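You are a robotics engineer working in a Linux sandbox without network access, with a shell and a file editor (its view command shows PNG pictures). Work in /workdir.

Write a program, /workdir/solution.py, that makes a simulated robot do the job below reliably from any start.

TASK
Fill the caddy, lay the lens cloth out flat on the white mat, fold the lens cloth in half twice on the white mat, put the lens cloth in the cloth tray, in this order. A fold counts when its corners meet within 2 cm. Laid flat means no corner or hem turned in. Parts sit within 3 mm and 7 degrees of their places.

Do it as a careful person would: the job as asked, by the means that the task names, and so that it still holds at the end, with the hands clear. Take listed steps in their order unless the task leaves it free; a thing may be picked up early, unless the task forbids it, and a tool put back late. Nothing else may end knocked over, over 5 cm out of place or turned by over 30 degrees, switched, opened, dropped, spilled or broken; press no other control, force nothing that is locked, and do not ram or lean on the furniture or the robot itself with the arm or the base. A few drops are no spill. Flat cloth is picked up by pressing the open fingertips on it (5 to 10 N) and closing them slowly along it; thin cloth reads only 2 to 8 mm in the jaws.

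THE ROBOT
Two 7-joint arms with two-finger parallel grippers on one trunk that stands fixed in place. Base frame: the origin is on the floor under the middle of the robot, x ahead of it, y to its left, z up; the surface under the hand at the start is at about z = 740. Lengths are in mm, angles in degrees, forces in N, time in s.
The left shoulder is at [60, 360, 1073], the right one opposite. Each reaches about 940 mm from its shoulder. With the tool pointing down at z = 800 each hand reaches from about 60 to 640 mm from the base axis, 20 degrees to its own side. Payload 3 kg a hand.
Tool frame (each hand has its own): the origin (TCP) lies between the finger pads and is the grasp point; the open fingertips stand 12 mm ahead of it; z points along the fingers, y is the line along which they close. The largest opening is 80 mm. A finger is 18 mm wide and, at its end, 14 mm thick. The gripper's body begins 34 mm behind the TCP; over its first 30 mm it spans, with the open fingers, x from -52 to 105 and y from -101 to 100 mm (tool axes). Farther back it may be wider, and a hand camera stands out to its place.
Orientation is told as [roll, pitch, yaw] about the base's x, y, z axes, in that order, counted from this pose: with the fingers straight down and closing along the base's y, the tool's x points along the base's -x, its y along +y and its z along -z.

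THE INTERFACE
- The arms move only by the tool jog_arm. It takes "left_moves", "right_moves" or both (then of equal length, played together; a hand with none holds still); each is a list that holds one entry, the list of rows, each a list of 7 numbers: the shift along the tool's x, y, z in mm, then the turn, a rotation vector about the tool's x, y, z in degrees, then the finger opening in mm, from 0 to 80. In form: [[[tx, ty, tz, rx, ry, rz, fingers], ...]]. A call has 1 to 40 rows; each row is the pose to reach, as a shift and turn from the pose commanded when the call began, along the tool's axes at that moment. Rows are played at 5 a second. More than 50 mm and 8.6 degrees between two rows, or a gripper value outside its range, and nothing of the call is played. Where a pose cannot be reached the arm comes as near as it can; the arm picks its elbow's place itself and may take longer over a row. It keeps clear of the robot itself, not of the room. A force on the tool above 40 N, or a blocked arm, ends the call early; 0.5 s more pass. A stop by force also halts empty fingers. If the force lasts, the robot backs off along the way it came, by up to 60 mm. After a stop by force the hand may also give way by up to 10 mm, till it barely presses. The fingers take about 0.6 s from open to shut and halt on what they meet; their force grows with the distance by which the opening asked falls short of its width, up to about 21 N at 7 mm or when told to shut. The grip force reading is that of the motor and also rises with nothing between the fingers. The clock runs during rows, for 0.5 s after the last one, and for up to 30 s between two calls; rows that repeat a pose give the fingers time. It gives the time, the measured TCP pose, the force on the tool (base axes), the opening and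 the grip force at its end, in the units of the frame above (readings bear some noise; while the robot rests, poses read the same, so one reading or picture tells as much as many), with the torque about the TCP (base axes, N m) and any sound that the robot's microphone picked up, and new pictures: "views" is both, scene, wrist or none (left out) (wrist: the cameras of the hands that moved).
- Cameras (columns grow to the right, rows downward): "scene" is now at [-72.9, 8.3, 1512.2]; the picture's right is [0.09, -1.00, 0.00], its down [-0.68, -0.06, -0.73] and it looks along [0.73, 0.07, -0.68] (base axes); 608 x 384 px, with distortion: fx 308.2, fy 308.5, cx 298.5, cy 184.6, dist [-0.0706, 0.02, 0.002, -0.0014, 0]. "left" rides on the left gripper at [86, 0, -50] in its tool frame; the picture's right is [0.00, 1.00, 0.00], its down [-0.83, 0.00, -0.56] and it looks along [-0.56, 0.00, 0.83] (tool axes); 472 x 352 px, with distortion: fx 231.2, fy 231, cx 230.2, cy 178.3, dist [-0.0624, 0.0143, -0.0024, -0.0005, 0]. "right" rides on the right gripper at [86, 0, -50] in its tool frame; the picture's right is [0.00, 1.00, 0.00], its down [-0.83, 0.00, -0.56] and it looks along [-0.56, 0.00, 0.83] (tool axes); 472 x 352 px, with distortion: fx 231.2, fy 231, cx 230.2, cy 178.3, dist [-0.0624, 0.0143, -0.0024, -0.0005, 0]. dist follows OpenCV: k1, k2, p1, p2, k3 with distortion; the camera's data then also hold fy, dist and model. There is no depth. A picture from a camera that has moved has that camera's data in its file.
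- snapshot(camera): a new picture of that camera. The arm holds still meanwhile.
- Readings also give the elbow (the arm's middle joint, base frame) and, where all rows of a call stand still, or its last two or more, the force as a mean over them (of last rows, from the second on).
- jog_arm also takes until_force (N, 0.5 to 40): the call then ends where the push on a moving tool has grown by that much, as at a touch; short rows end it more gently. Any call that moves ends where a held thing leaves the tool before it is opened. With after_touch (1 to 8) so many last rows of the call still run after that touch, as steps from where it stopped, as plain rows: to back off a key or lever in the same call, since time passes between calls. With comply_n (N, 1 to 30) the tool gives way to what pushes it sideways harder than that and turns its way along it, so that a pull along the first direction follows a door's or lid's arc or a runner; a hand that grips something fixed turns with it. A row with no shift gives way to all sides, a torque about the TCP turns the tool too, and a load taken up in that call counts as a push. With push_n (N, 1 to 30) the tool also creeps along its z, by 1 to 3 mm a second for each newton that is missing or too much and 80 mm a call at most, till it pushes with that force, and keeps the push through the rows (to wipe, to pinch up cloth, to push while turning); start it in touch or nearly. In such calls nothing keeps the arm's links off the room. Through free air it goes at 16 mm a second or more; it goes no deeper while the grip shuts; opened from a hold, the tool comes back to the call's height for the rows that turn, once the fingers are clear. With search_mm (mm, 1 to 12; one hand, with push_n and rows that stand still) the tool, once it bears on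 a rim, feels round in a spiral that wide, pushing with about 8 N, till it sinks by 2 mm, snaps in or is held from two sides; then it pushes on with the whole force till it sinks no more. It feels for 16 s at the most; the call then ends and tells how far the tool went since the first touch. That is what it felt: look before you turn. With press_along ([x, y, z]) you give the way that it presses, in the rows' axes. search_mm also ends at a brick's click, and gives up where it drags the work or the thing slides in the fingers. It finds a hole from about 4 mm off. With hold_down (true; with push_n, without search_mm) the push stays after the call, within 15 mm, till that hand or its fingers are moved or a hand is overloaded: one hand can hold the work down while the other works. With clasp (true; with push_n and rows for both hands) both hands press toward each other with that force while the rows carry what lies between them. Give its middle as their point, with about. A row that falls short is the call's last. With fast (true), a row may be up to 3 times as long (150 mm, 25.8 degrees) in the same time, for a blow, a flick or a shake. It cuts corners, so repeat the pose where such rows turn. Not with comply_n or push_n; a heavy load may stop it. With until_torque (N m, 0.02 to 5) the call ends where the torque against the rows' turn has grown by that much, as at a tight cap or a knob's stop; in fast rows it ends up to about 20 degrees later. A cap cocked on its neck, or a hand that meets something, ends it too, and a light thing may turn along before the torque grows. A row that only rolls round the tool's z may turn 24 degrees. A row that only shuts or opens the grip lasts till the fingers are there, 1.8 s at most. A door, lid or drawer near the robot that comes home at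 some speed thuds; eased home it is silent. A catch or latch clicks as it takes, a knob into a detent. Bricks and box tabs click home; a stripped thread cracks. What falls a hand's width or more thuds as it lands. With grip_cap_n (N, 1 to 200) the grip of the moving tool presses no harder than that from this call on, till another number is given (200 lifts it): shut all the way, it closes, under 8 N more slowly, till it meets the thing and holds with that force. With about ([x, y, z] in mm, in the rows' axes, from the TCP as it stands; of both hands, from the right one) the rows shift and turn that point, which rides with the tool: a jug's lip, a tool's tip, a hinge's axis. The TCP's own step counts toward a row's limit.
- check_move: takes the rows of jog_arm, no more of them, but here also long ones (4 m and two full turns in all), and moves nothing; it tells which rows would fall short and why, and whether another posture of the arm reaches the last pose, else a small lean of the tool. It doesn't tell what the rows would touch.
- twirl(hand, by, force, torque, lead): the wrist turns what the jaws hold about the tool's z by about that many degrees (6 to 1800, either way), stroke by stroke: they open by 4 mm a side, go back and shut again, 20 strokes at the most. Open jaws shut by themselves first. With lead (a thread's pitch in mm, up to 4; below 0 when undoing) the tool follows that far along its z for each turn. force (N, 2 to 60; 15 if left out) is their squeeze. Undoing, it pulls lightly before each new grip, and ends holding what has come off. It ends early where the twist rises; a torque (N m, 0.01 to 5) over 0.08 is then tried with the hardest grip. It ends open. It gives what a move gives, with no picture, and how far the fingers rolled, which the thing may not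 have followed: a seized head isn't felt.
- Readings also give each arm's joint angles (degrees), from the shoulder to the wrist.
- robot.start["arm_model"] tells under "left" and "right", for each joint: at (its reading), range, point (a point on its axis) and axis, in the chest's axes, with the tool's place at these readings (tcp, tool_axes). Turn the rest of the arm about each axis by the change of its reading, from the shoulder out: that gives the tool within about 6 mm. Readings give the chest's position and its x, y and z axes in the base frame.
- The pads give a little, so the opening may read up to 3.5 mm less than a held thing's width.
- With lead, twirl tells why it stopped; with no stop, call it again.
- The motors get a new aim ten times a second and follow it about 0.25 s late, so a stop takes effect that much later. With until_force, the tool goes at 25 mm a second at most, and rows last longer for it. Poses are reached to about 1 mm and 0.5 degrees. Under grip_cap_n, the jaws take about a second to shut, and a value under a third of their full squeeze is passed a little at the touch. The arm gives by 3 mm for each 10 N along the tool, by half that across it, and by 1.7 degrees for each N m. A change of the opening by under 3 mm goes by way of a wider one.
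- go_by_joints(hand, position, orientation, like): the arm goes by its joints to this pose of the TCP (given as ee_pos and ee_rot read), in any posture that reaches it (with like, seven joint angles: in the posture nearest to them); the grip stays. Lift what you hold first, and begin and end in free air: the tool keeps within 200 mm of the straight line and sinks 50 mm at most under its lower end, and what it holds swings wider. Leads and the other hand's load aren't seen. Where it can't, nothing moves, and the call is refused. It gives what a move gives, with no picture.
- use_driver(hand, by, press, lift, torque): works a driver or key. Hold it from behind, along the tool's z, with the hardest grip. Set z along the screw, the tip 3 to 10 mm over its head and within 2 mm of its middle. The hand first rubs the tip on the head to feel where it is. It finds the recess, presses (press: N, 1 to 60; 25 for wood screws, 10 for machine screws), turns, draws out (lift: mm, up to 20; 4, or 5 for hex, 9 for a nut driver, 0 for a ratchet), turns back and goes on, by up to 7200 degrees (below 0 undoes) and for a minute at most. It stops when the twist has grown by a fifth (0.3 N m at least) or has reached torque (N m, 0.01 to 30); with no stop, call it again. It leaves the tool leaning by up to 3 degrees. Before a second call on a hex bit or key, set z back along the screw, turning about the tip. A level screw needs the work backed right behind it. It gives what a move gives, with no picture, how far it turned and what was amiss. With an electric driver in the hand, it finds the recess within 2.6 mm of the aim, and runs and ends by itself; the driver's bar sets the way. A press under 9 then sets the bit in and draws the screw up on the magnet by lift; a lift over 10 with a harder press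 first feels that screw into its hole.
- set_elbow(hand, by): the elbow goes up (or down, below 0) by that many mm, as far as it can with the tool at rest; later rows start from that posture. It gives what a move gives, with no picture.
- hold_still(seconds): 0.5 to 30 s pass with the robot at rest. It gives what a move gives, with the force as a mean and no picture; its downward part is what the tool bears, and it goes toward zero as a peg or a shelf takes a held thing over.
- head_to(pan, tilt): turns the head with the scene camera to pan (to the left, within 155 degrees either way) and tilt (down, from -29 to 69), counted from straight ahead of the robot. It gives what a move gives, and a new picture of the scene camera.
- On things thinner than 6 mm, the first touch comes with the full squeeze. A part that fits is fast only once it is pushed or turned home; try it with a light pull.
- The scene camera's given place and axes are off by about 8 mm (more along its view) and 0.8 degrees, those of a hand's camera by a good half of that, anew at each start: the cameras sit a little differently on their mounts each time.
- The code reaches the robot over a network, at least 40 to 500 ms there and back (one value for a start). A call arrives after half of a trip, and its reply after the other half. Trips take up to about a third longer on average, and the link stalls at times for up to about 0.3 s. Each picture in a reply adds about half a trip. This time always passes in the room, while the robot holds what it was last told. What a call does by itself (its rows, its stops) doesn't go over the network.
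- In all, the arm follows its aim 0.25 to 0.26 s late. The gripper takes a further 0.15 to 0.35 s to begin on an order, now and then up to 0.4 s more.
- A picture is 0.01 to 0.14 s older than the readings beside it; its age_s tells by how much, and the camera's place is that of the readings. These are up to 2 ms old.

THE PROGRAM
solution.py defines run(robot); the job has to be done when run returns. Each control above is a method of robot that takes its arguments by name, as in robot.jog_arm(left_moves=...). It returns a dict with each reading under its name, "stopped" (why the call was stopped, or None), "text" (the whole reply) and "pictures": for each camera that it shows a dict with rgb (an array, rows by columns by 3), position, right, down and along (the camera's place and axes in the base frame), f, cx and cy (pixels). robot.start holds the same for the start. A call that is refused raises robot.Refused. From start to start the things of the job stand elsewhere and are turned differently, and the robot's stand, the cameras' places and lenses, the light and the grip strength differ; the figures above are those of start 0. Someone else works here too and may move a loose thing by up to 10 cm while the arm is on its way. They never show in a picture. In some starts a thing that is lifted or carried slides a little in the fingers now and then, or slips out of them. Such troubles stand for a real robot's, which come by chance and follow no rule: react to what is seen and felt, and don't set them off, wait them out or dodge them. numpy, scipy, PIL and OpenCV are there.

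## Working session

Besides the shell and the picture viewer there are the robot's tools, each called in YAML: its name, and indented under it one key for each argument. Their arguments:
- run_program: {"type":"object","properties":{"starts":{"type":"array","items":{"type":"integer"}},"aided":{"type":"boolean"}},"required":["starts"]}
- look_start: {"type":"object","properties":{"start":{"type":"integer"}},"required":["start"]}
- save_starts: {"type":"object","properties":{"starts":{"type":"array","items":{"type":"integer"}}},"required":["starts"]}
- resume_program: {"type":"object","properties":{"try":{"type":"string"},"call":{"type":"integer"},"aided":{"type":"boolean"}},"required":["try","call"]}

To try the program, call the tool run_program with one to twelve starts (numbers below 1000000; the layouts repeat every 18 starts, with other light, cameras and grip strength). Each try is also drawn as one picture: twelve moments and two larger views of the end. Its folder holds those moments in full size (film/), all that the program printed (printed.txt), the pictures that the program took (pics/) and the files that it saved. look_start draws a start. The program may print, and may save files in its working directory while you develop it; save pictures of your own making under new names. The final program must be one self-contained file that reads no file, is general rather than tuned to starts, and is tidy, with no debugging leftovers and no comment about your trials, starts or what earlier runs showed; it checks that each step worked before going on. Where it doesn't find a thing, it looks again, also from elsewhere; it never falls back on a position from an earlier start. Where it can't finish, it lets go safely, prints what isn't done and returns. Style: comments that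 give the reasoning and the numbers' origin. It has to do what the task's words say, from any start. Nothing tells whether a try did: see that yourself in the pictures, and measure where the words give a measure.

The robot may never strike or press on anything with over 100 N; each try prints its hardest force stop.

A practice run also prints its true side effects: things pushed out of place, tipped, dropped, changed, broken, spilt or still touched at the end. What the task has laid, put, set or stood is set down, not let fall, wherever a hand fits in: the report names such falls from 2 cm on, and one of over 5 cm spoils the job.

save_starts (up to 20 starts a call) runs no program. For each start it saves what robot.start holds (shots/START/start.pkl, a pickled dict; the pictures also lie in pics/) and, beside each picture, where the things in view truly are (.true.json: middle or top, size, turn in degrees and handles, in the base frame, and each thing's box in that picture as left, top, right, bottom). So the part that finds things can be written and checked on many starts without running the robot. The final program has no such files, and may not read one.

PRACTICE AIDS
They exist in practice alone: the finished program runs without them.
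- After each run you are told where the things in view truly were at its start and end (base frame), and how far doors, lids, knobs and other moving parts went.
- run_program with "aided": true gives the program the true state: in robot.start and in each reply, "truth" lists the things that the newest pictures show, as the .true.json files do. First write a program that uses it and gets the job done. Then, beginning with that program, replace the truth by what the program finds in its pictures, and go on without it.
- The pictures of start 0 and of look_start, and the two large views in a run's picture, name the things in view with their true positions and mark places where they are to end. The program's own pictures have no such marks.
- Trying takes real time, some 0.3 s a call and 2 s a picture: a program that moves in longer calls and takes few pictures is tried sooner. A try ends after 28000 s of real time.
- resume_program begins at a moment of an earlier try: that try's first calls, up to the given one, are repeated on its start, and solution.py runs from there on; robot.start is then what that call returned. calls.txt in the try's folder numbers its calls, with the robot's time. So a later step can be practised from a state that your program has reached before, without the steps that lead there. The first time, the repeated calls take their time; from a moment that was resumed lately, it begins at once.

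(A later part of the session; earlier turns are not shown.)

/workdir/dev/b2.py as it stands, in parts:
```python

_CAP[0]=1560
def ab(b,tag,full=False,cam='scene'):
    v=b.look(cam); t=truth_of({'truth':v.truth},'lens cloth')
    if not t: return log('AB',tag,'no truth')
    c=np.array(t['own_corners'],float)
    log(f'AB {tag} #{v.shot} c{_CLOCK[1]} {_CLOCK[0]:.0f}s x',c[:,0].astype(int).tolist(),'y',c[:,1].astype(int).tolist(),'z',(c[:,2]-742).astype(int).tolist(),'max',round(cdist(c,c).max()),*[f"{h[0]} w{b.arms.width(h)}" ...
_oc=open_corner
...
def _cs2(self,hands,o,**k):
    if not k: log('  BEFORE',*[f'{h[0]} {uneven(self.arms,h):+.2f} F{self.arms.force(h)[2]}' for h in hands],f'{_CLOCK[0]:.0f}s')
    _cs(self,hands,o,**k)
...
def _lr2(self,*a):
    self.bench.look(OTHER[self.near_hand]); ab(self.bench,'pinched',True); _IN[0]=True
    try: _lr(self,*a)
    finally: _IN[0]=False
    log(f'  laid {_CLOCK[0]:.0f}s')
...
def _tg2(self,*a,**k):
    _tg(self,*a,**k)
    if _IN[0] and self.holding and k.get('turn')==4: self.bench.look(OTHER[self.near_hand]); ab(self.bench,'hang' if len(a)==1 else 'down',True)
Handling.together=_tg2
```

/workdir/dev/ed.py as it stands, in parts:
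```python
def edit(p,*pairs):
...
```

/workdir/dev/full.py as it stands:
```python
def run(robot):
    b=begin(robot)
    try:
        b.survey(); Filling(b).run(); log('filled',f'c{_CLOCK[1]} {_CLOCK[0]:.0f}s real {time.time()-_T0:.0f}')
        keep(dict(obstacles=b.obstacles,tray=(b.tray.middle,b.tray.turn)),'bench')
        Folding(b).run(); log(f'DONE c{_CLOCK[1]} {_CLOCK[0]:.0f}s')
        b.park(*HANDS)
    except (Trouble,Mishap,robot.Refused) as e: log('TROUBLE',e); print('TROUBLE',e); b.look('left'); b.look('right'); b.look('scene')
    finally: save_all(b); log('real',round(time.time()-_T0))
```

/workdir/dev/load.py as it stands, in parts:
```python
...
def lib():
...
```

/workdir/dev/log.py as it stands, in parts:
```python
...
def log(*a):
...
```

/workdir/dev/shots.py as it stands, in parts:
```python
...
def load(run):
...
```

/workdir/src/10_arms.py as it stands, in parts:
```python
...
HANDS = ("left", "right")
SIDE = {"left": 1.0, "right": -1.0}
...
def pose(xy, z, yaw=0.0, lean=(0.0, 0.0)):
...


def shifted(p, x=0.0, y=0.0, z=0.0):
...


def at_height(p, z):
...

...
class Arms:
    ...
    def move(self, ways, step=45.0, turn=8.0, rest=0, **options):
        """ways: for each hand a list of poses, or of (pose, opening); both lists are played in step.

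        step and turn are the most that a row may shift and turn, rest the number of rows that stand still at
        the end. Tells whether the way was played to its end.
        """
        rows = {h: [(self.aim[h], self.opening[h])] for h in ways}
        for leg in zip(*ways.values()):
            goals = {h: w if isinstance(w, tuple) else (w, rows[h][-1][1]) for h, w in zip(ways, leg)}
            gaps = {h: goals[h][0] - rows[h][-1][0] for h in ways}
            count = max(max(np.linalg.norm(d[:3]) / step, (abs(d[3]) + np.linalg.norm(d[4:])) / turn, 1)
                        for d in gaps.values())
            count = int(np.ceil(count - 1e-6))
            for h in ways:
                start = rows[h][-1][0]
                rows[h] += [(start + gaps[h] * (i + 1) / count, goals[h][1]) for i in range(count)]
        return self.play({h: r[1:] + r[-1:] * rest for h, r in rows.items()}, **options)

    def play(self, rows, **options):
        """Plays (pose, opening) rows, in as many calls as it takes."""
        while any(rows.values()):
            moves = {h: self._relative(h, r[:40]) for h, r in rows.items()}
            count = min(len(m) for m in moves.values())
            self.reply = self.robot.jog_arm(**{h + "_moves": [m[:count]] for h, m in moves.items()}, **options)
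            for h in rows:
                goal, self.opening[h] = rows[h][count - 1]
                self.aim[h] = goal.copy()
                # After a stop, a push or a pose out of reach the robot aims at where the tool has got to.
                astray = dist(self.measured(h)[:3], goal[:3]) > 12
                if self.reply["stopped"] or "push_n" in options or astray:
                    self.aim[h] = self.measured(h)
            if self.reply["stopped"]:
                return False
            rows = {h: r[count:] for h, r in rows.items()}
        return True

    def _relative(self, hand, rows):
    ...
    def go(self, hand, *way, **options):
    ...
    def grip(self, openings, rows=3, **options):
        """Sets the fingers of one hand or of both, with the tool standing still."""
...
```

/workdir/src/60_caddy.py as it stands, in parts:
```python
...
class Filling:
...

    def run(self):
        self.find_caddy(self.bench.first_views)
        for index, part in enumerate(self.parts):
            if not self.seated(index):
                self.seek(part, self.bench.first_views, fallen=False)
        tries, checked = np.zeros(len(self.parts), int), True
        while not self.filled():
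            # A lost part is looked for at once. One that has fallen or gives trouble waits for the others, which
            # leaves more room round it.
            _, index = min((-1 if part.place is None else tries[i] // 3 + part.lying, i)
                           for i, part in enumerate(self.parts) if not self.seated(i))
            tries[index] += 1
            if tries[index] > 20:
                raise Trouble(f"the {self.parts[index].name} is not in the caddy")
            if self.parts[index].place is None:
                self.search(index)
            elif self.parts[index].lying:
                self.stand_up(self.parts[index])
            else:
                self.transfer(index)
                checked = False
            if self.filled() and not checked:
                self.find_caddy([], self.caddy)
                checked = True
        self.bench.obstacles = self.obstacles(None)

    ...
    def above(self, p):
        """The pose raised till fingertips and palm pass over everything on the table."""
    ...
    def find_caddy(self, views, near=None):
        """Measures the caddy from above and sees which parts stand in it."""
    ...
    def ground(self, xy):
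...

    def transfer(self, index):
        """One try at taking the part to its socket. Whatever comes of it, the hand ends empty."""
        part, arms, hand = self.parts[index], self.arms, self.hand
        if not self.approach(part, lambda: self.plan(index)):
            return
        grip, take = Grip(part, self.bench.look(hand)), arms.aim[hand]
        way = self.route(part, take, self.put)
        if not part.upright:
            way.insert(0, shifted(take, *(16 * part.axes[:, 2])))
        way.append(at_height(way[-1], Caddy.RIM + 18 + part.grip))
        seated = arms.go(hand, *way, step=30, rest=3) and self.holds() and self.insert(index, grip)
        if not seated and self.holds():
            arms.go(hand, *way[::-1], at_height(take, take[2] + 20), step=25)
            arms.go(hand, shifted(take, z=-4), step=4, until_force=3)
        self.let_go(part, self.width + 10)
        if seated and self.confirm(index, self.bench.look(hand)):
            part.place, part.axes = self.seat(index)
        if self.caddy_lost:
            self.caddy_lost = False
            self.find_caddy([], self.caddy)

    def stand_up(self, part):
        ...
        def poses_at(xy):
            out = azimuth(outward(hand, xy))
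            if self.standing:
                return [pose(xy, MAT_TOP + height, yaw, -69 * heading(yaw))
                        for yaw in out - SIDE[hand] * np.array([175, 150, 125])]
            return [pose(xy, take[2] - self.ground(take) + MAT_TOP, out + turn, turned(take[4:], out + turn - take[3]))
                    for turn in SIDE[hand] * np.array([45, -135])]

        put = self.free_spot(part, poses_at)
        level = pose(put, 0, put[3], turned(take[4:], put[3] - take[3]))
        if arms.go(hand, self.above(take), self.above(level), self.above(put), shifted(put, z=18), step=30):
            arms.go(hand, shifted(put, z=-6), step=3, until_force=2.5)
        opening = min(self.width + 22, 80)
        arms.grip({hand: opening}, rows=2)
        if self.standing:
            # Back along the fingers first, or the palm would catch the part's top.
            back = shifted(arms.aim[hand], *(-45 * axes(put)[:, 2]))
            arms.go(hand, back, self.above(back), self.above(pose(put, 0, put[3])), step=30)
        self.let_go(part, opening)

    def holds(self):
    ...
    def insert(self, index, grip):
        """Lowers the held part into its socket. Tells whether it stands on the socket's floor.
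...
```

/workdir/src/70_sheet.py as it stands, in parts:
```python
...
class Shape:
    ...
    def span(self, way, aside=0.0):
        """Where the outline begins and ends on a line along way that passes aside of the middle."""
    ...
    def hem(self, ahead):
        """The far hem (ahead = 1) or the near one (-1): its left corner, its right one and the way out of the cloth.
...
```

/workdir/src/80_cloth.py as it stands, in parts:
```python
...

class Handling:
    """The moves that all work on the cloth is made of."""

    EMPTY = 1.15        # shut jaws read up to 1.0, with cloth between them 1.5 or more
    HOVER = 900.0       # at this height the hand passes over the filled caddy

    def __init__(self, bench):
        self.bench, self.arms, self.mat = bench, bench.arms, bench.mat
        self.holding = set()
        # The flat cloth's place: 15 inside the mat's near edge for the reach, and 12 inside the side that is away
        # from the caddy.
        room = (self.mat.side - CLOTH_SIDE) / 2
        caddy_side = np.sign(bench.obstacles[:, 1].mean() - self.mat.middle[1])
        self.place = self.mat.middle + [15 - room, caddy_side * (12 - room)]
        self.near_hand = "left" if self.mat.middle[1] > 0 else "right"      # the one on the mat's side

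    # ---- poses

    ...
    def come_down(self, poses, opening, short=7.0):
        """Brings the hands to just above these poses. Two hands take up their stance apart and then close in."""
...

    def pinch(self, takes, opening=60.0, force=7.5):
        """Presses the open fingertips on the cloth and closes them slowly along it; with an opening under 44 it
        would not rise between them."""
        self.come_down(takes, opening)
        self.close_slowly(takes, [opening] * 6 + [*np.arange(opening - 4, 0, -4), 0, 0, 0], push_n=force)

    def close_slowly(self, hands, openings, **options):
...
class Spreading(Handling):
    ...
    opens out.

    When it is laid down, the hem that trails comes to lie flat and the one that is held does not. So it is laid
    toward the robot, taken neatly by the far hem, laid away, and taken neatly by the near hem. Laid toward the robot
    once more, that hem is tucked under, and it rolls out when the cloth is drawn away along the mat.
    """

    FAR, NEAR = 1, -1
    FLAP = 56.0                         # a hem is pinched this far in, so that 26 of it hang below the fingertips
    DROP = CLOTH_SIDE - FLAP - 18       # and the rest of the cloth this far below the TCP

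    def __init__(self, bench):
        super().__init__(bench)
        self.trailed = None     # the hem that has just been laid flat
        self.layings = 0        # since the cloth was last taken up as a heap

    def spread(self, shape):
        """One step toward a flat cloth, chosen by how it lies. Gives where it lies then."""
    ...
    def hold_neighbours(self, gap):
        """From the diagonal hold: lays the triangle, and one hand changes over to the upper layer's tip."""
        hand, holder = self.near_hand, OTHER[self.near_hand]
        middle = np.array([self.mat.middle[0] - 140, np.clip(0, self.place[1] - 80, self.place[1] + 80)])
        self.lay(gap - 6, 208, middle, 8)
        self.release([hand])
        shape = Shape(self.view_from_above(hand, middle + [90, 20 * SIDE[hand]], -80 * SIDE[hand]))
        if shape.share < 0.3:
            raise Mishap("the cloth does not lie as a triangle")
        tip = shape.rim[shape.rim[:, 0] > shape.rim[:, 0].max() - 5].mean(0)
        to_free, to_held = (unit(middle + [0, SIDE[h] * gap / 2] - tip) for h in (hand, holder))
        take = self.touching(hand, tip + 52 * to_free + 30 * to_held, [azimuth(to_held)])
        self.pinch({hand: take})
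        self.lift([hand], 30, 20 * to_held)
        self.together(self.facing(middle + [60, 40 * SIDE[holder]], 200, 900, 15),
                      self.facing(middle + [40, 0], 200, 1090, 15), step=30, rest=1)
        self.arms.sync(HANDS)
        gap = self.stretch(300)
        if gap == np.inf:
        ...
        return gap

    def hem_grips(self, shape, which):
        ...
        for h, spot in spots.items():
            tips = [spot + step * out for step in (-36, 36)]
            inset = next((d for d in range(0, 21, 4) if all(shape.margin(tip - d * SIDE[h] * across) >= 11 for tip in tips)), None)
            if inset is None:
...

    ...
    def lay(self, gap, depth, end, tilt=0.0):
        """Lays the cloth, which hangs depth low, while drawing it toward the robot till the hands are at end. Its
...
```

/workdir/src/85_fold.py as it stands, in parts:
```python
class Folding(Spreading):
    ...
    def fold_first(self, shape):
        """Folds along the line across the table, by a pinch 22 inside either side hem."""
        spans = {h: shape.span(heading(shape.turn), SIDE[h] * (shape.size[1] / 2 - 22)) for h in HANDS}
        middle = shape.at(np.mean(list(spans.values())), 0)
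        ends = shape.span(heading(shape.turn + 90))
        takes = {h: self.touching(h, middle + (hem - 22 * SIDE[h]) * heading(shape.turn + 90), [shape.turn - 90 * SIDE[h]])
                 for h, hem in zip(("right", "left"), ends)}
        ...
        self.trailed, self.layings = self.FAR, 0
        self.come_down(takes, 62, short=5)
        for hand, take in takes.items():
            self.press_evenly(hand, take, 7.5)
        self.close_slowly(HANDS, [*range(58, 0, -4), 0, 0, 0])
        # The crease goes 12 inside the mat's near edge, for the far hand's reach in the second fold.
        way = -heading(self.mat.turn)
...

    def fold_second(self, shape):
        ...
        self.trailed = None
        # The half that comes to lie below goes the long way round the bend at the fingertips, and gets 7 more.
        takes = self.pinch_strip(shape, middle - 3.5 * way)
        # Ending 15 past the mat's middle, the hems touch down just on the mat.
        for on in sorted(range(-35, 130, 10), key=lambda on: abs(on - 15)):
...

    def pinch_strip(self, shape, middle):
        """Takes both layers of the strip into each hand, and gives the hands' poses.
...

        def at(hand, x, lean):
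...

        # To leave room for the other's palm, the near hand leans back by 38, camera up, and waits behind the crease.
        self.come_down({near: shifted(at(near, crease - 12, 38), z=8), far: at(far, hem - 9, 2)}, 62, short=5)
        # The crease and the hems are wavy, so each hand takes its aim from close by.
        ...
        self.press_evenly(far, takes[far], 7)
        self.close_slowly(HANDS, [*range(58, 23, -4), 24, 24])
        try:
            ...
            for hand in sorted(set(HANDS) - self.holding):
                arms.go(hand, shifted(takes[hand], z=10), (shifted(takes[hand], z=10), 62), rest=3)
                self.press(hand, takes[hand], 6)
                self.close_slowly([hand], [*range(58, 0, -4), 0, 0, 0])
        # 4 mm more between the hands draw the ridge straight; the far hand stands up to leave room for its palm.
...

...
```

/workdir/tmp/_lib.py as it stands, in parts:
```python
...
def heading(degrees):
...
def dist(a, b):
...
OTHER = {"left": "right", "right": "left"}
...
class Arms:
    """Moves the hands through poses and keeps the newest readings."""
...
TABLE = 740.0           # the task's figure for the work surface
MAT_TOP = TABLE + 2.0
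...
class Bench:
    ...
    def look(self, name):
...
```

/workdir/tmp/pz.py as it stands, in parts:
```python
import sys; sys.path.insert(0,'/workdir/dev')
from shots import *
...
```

```bash
cd /workdir && cp -r src old/src_0715 && cat > tmp/e.py <<'E'
import sys; sys.path.insert(0,'/workdir/dev')
from ed import edit
edit('src/10_arms.py',
'''        the end. Tells whether the way was played to its end.
        """
        rows = {h: [(self.aim[h], self.opening[h])] for h in ways}
''','''        the end. Tells whether the way was played to its end.
        """
        return self.play({h: r + r[-1:] * rest for h, r in self._rows(ways, step, turn).items()}, **options)

    def _rows(self, ways, step=45.0, turn=8.0):
        rows = {h: [(self.aim[h], self.opening[h])] for h in ways}
''',
'''        return self.play({h: r[1:] + r[-1:] * rest for h, r in rows.items()}, **options)
''','''        return {h: r[1:] for h, r in rows.items()}
''',
'''            rows = {h: r[count:] for h, r in rows.items()}
        return True
''','''            # A tool that has fallen short needs more than one row to get back on its way.
            onward = self._rows({h: r[count:count + 1] for h, r in rows.items()})
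            rows = {h: onward[h] + r[count + 1:] for h, r in rows.items()}
        return True
''')
edit('src/60_caddy.py',
'''    def run(self):
        self.find_caddy(self.bench.first_views)
''','''    def run(self):
        try:
            self.work()
        finally:
            if self.arms.opening[self.hand] == 0:
                self.set_down()

    def work(self):
        self.find_caddy(self.bench.first_views)
''',
'''            if self.standing:
                return [pose(xy, MAT_TOP + height, yaw, -69 * heading(yaw))
                        for yaw in out - SIDE[hand] * np.array([175, 150, 125])]
''','''            if self.standing:
                # Pointing straight away from the shoulder, the wrist would have to flip, and run into its stop.
                return [pose(xy, MAT_TOP + height, yaw, -69 * heading(yaw))
                        for yaw in out - SIDE[hand] * np.array([145, 125, 110])]
''',
'''        if arms.go(hand, self.above(take), self.above(level), self.above(put), shifted(put, z=18), step=30):
            arms.go(hand, shifted(put, z=-6), step=3, until_force=2.5)
        opening''','''        arms.go(hand, self.above(take), self.above(level), self.above(put), shifted(put, z=18), step=30)
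        if self.holds() and dist(arms.aim[hand][:3], put[:3]) > 30:
            # The arm has not got there, so the part is laid down as it lay.
            put, self.standing = at_height(level, take[2] - self.ground(take) + MAT_TOP), False
            arms.go(hand, self.above(level), shifted(put, z=18), step=30)
        if self.holds():
            arms.go(hand, shifted(put, z=-6), step=3, until_force=2.5)
        opening''',
'''    def transfer(self, index):
''','''    def set_down(self):
        """For giving up: lowers what the hand holds till it touches, and lets go."""
        here = self.arms.aim[self.hand]
        self.arms.go(self.hand, at_height(here, TABLE + 20), step=5, until_force=3)
        self.arms.grip({self.hand: min(self.width + 10, 80)}, rows=2)

    def transfer(self, index):
''')
edit('src/80_cloth.py',
'''    HOVER = 900.0       # at this height the hand passes over the filled caddy
''','''    HOVER = 900.0       # at this height the hand passes over the filled caddy
    # The ridge that a pinch raises is always a sixteenth of the cloth's side high, and its crest snaps to lines that
    # far apart. Opened so wide, each fingertip bears squarely on the second line from the crest, so that an aim
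    # that is 6 off still gives the same crease.
    PINCH = 57.0
''',
'''    def pinch(self, takes, opening=60.0, force=7.5):
        """Presses the open fingertips on the cloth and closes them slowly along it; with an opening under 44 it
        would not rise between them."""
        self.come_down(takes, opening)
        self.close_slowly(takes, [opening] * 6 + [*np.arange(opening - 4, 0, -4), 0, 0, 0], push_n=force)
''','''    def pinch(self, takes, opening=PINCH, force=7.5):
        """Presses the open fingertips on the cloth and closes them slowly along it."""
        self.come_down(takes, opening)
        self.close_slowly(takes, [opening] * 6 + closing(opening), push_n=force)
''',
'''class Handling:
''','''def closing(start, end=0.0):
    """Openings for rows that close the jaws by about 4 each, and then give them time."""
    return [*np.linspace(start, end, round((start - end) / 4) + 1)[1:], end, end]


class Handling:
''',
'''    FLAP = 56.0                         # a hem is pinched this far in, so that 26 of it hang below the fingertips
''','''    FLAP = 52.5                         # a hem is pinched three lines in, so that part of it hangs below the fingertips
''',
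'''            tips = [spot + step * out for step in (-36, 36)]
''','''            tips = [spot + step * out for step in (-35, 31)]
''',
'''tip + 52 * to_free''','''tip + self.FLAP * to_free''')
edit('src/85_fold.py',
'''by a pinch 22 inside either side hem."""
        spans = {h: shape.span(heading(shape.turn), SIDE[h] * (shape.size[1] / 2 - 22)) for h in HANDS}
''','''by a pinch 20 inside either side hem."""
        spans = {h: shape.span(heading(shape.turn), SIDE[h] * (shape.size[1] / 2 - 20)) for h in HANDS}
''',
'''(hem - 22 * SIDE[h])''','''(hem - 20 * SIDE[h])''',
'''        self.come_down(takes, 62, short=5)
''','''        self.come_down(takes, self.PINCH, short=5)
''',
'''        self.close_slowly(HANDS, [*range(58, 0, -4), 0, 0, 0])
        # The crease''','''        self.close_slowly(HANDS, closing(self.PINCH))
        # The crease''',
'''        # The half that comes to lie below goes the long way round the bend at the fingertips, and gets 7 more.
        takes = self.pinch_strip(shape, middle - 3.5 * way)
''','''        takes = self.pinch_strip(shape, middle)
''',
'''far: at(far, hem - 9, 2)}, 62, short=5)''','''far: at(far, hem - 9, 2)}, self.PINCH, 5)''',
'''[*range(58, 23, -4), 24, 24])''','''closing(self.PINCH, 24))''',
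'''(shifted(takes[hand], z=10), 62), rest=3)''','''(shifted(takes[hand], z=10), self.PINCH), rest=3)''',
'''[hand], [*range(58, 0, -4), 0, 0, 0])''','''[hand], closing(self.PINCH))''')
E
python3 tmp/e.py; cat dev/cl.py dev/c2.py | head -70; cat src/70_sheet.py
```

```text
# ---- cloth experiment helpers
def tc(truth):
    t=truth_of({'truth':truth},'lens cloth')
    if not t: return ''
    c=np.array(t['own_corners'],float); d=cdist(c,c)
    return f"TRUE {[[int(x) for x in q[:2]] for q in c]} sides {[int(d[i,i-1]) for i in range(4)]} max {d.max():.0f} top {t['top_z']:.0f} open {t['lies_open']}"
def desc(s,tag=''):
    if not s.found: return log(tag,'no shape')
    log(f'[{_CLOCK[0]:.0f}s c{_CLOCK[1]}] {tag} shot {len(_SHOTS)-1} a{s.share:.3f} at',s.middle.round().astype(int).tolist(),f't{s.turn:.0f}',s.size.round().astype(int).tolist(),f'blunt {s.blunt():.0f} hems {2*(s.hem(1) is not None)+(s.hem(-1) is not None)}','' if s.whole else 'PART',tc(_SHOTS[-1]['truth']))
_fi=Handling.find
def _fi2(self,near):
    s=_fi(self,near); desc(s,'SEE'); return s
Handling.find=_fi2
_ht=hanging_tip
def hanging_tip(views,top):
    r=_ht(views,top)
    t=truth_of({'truth':views[-1].truth},'lens cloth'); log(f'  tip shot {len(_SHOTS)-1}',r and r[0].round().astype(int).tolist(),t and [int(x) for x in min(t['own_corners'],key=lambda c:c[2])])
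    return r
_ca=Handling.carry
def _ca2(self,ways,**k):
    _ca(self,ways,**k)
    for h,w in ways.items():
        g=w[-1][0] if isinstance(w[-1],tuple) else w[-1]; e=self.arms.measured(h)-g
        if np.abs(e).max()>9: log(f'   c{_CLOCK[1]} off',h,g.round().astype(int).tolist(),e.round().astype(int).tolist(),[int(a) for a in self.arms.reply[h+'_joint angles']])
Handling.carry=_ca2
_pi=Handling.pinch
def _pi2(self,takes,*a,**k):
    try: _pi(self,takes,*a,**k)
    finally: log(f'  c{_CLOCK[1]} pinch',*[f'{h[0]} {self.arms.measured(h).round().astype(int).tolist()} w{self.arms.width(h)}' for h in takes])
Handling.pinch=_pi2
def _mark(cls,*names):
    for n in names:
        def mk(f,n=n):
            def g(self,*a,**k):
                log(f'  > {n} c{_CLOCK[1]}')
                try: return f(self,*a,**k)
                except Mishap as e: log(f'  MISHAP c{_CLOCK[1]} in {n}:',e,[self.arms.width(h) for h in HANDS]); raise
            return g
        setattr(cls,n,mk(getattr(cls,n)))
_mark(Spreading,'gather','hold_diagonal','hold_neighbours','take_lowest','take_hem','lay_toward','lay_away','slide'); _mark(Folding,'fold_first','fold_second','stow','slide_tray')
trace(Spreading,'stretch')
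def begin(robot):
    if 'left_ee_pos' not in robot.start: robot.start=robot.hold_still(seconds=.5)
    global _T0; _T0=time.time()
    return Bench(Spy(robot))
def corners_log(b,tag,ang=90,hand='right'):
    v=b.look(hand); t=truth_of({'truth':v.truth},'lens cloth')
    if not t: log(tag,'no truth'); return
    c=np.array(t['own_corners'],float); l=turned(c[:,:2]-c[:,:2].mean(0),-ang)
    log(tag,'shot',v.shot,'along',l[:,0].round().astype(int).tolist(),'across',l[:,1].round().astype(int).tolist(),'z',c[:,2].astype(int).tolist(),'max',round(cdist(c,c).max()),'top',t['top_z'],'at',c[:,:2].mean(0).round())

_ft=Folding.find_tray
def _ft2(self,*a):
    t=_ft(self,*a); q=truth_of({'truth':_SHOTS[-1]['truth']},'clean tray') or {}; log(f'  c{_CLOCK[1]} tray shot {len(_SHOTS)-1}',t.middle.round().tolist(),t.turn,'TRUE',{k:v for k,v in q.items() if k in ('top','middle','turn','turned_deg','turn_deg','yaw')}); return t
Folding.find_tray=_ft2

def four(b,tag,hand=None,ang=0):
    v=b.look(hand or 'scene'); t=truth_of({'truth':v.truth},'lens cloth')
    if not t: return log(tag,'no truth')
    c=np.array(t['own_corners'],float); l=turned(c-c.mean(0),-ang)
    log(f'FOUR {tag} #{v.shot} c{_CLOCK[1]} x',l[:,0].round().astype(int).tolist(),'y',l[:,1].round().astype(int).tolist(),'z',(c[:,2]-742).astype(int).tolist(),'max',round(cdist(c,c).max()),'top',t['top_z'])

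_le=layer_edges
def layer_edges(*a):
    r=_le(*a); log('edges',r.round(1).tolist()); return r

# ------------------------------------------------------------------------------------ seeing the cloth

CLOTH_SIDE = 280.0      # as measured on the cloth lying flat
CLOTH_TOP = MAT_TOP + 2.0


class Shape:
    """The cloth's outline on the table, as one picture shows it.

    middle, turn and size are those of the smallest rectangle round it; size[0] runs ahead and size[1] across.
    """

    def __init__(self, view, z=CLOTH_TOP):
        self.grid = Grid((400, -800), (1080, 800), 2.0)
        shown = self.grid.of(view, view.mask("clear"), z) > 0.99
        yellow = self.grid.of(view, view.mask("yellow"), z) * shown
        labels, _ = ndimage.label(ndimage.binary_opening(ndimage.gaussian_filter(yellow, 0.7) > 0.5))
        self.mask = ndimage.binary_fill_holes(labels == 1 + np.argmax(np.bincount(labels.ravel(), minlength=2)[1:]))
        self.points = self.grid.xy[self.mask]
        self.share = len(self.points) * (self.grid.cell / CLOTH_SIDE) ** 2      # of the flat cloth's area
        self.found = self.share > 0.08
        if self.found:
            self.whole = shown[ndimage.binary_dilation(self.mask, iterations=2)].all()
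            self.depth = ndimage.distance_transform_edt(self.mask) * self.grid.cell
            rings, _ = cv2.findContours(self.mask.astype(np.uint8), cv2.RETR_EXTERNAL, cv2.CHAIN_APPROX_NONE)
            self.rim = self.grid.place(rings[0][:, 0, ::-1])
            self.turn = wrap(cv2.minAreaRect(self.rim.astype(np.float32))[2], 90)
            local = turned(self.rim, -self.turn)
            self.middle = turned((local.min(0) + local.max(0)) / 2, self.turn)
            self.size = np.ptp(local, axis=0) + self.grid.cell

    def at(self, ahead, left):
        return self.middle + turned([ahead, left], self.turn)

    def span(self, way, aside=0.0):
        """Where the outline begins and ends on a line along way that passes aside of the middle."""
        offsets = self.points - self.middle
        along = offsets[abs(offsets @ left_of(way) - aside) < 12] @ way
        return np.percentile(along, [0.5, 99.5]) + [-1, 1] if len(along) else np.zeros(2)

    def corner(self, out):
        """The outline's tip in this direction."""
        along = self.rim @ out
        tip = self.rim[along > along.max() - 8].mean(0)
        return tip + (along.max() - tip @ out) * out

    def blunt(self):
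        """The most that a corner of the rectangle lacks, as the leg of the triangle that is cut off."""
        local = turned(self.rim - self.middle, -self.turn)
        return self.size.sum() / 2 - min((local @ way).max() for way in ((1, 1), (1, -1), (-1, 1), (-1, -1)))

    def is_oblong(self, least, most, fill):
        return bool(np.all((least <= self.size) & (self.size <= most))
                    and self.share * CLOTH_SIDE ** 2 >= fill * self.size.prod())

    def margin(self, xy):
        """How far this point lies inside the outline."""
        return float(self.grid.value(self.depth, np.asarray(xy)[None])[0])

    def hem(self, ahead):
        """The far hem (ahead = 1) or the near one (-1): its left corner, its right one and the way out of the cloth.
        None unless it has about its full length, runs across the table and has no cloth lying far beyond it."""
        left, right = (self.corner(unit([ahead, side])) for side in (1, -1))
        out = ahead * left_of(unit(right - left))
        if 245 < dist(left, right) < 300 and ahead * out[0] > 0.9 and ((self.rim - left) @ out).max() < 35:
            return left, right, out
        return None


def hanging_tip(views, top):
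    """The lowest point of the cloth that hangs from top, and the cloth's middle 20 above that; None if there is none.

    Space that any picture shows to be free of yellow is carved away. What stays is close to the cloth round its
    lowest point, if one camera is about level with that.
    """
    cell = 3.0
    space = top[:3] + spread((150, cell), (150, cell))[:, None] @ np.eye(3)[:2] + np.outer(
        np.arange(-60, TABLE - top[2], -cell), [0, 0, 1])
    kept, shown = np.ones(space.shape[:2], bool), np.zeros(space.shape[:2])
    for view in views:
        pixels = view.pixels(space[kept])
        clear = sample(view.mask("clear"), pixels) > 0.99
        shown[kept] += clear
        kept[kept] = ~clear | (sample(ndimage.maximum_filter(view.mask("yellow"), 3), pixels) > 0.3)
    side = int(np.sqrt(len(space)))
    labels, _ = ndimage.label((kept & (shown == len(views))).reshape(side, side, -1), np.ones((3, 3, 3)))
    sizes = np.bincount(labels.ravel(), minlength=2)[1:]
    if sizes.max() < 60:
        return None
    cloth = space[labels.reshape(kept.shape) == 1 + sizes.argmax()]
    low = np.sort(cloth[:, 2])[3]
    tip = cloth[cloth[:, 2] <= low + cell].mean(0)
    slice_ = cloth[(abs(cloth[:, 2] - low - 20) < 7) & (np.linalg.norm(cloth - tip, axis=1) < 45)]
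    return tip, slice_.mean(0) if len(slice_) else tip


def layer_edges(view, point, out):
    """From a hand that hovers over the doubled cloth's edge: how far out from the point the lower layer ends, and
    the upper one, on either side between the fingers. The upper hem shows as a thin dark line; where there is
    none, it is the outline."""
    steps, found = np.arange(-40, 25, 0.5), []
    for side in (-1, 1):
        places = point + steps[:, None, None] * out + side * np.arange(12, 27)[:, None] * left_of(out)
        pixels = view.pixels(lifted(places, CLOTH_TOP))
        yellow, light = (sample(image, pixels).mean(1) for image in (view.mask("yellow"), view.rgb[..., :2].sum(-1)))
        outline = steps[yellow > 0.5].max(initial=steps[0])
        dips = (1 - light / ndimage.grey_closing(light, 11)) * (steps < outline - 3)
        found.append((outline, steps[dips.argmax()] if dips.max() > 0.07 else outline))
    return np.array(found).T


def open_corner(view, corner, facing, z):
    """From a hand outside the folded cloth's open corner, which points that way: the top layer's corner, and the
    outline's tips straight out and 25 degrees to either side. With the layers in line all these are one point.

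    Each hem casts a thin shadow, and the innermost one along either side is the top layer's.
    """
    steps = np.arange(-100, 30, 0.5)
    sides = np.array([heading(facing - 45), heading(facing + 45)])
    places = corner + np.stack(np.meshgrid(steps, steps, indexing="ij"), -1) @ sides
    pixels = view.pixels(lifted(places, z))
    cloth = ndimage.binary_opening(ndimage.binary_fill_holes(sample(view.mask("yellow"), pixels) > 0.5), iterations=3)
    if cloth.mean() < 0.2:
        return None
    tips = np.array([places[cloth][np.argmax(places[cloth] @ heading(facing + aside))] for aside in (0, -25, 25)])
    light, inner = sample(view.rgb[..., :2].sum(-1), pixels), ndimage.binary_erosion(cloth, iterations=3)
    # Lines are tried from 25 to 70 behind the corner, up to 45 inside it and turned by up to 11 degrees.
    run = np.flatnonzero((-70 < steps) & (steps < -25))
    offsets, slopes = np.arange(-45, 15, 0.5), np.linspace(-0.2, 0.2, 21)
    across = np.round((offsets[:, None, None] + slopes[:, None] * (steps[run] + 50) - steps[0]) * 2).astype(int)
    lines = []
    for image, whole, within in ((light, cloth, inner), (light.T, cloth.T, inner.T)):
        # Going inward over a hem, the light rises by 4 % within 2 mm; over a wrinkle it changes more gently.
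        image = ndimage.gaussian_filter1d(image, 4, axis=1)
        hems = np.where(within, np.roll(image, 4, axis=0) > 1.04 * image, whole)
        shares = ndimage.maximum_filter1d(hems, 9, axis=0)[across, run].mean(-1)
        first = np.argmax(shares.max(1) >= min(0.8, shares.max()))
        band = shares[first:first + 10]
        i, k = np.argwhere(band >= band.max() - 0.02).T
        slope = slopes[k].mean()
        lines.append((offsets[first + i].mean() + 50 * slope, slope))
    (a, a_slope), (b, b_slope) = lines
    return corner + np.linalg.solve([[1, -a_slope], [-b_slope, 1]], [a, b]) @ sides, tips
```

```bash
cd /workdir && python3 - <<'E'
import re
s=open('dev/b2.py').read()
s=s.replace("if _IN[0] and self.holding and k.get('turn')==4: self.bench.look(OTHER[self.near_hand]); ab(self.bench,'hang' if len(a)==1 else 'down',True)","if _IN[0] and self.holding and k.get('turn')==4 and len(a)>1: ab(self.bench,'down',True)")
s=s.replace("self.bench.look(OTHER[self.near_hand]); ab(self.bench,'pinched',True); _IN[0]=True","ab(self.bench,'pinched',True); _IN[0]=True")
s=s.replace("if not k: log('  BEFORE'","if not k and o[0]==16: self.bench.look(self.near_hand); self.bench.look(OTHER[self.near_hand]); ab(self.bench,'at24')\n    if not k: log('  BEFORE'")
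s=s.replace("'max',round(cdist(c,c).max()),*[f","'max',round(cdist(c,c).max()),'h',int(t['top_z']-742),*[f")
s=s.replace("_CAP[0]=1560","_CAP[0]=1620")
open('dev/b2.py','w').write(s)
E
dev/mk.sh dev/cl.py dev/b2.py dev/c2.py dev/full.py; cat dev/last.sh; python3 - <<'E'
import sys; sys.path.insert(0,'/workdir/dev')
from load import *
L=lib(); print([round(x,1) for x in L.closing(57)], [round(x,1) for x in L.closing(57,24)])
import pickle
class R:
    Refused=Exception
    start=pickle.load(open('/workdir/shots/0/start.pkl','rb'))
    def jog_arm(s,**k):
        print({a:len(b[0]) for a,b in k.items() if 'moves' in a}, np.abs(np.diff(np.array([[0]*7]+k['left_moves'][0])[:,:6],axis=0)).max(0).round(1)); return dict(s.start,stopped=None)
a=L.Arms(R()); print(a.go('left',L.shifted(a.aim['left'],z=-130),step=3,rest=2))
E
```

```text
#!/bin/bash
# log and contact sheet of the newest run: last.sh cols scale ids
cd /workdir; date +%H:%M; r=$(ls runs | tail -1); echo $r; dev/lg.sh $r; python3 dev/shots.py tmp/a.png $1 $2 $r:$3
[np.float64(52.9), np.float64(48.9), np.float64(44.8), np.float64(40.7), np.float64(36.6), np.float64(32.6), np.float64(28.5), np.float64(24.4), np.float64(20.4), np.float64(16.3), np.float64(12.2), np.float64(8.1), np.float64(4.1), np.float64(0.0), 0.0, 0.0] [np.float64(52.9), np.float64(48.8), np.float64(44.6), np.float64(40.5), np.float64(36.4), np.float64(32.2), np.float64(28.1), np.float64(24.0), 24, 24]
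{'left_moves': 40} [0. 0. 3. 0. 0. 0.]
{'left_moves': 8} [ 0.   0.  40.4  0.   0.   0. ]
True
```

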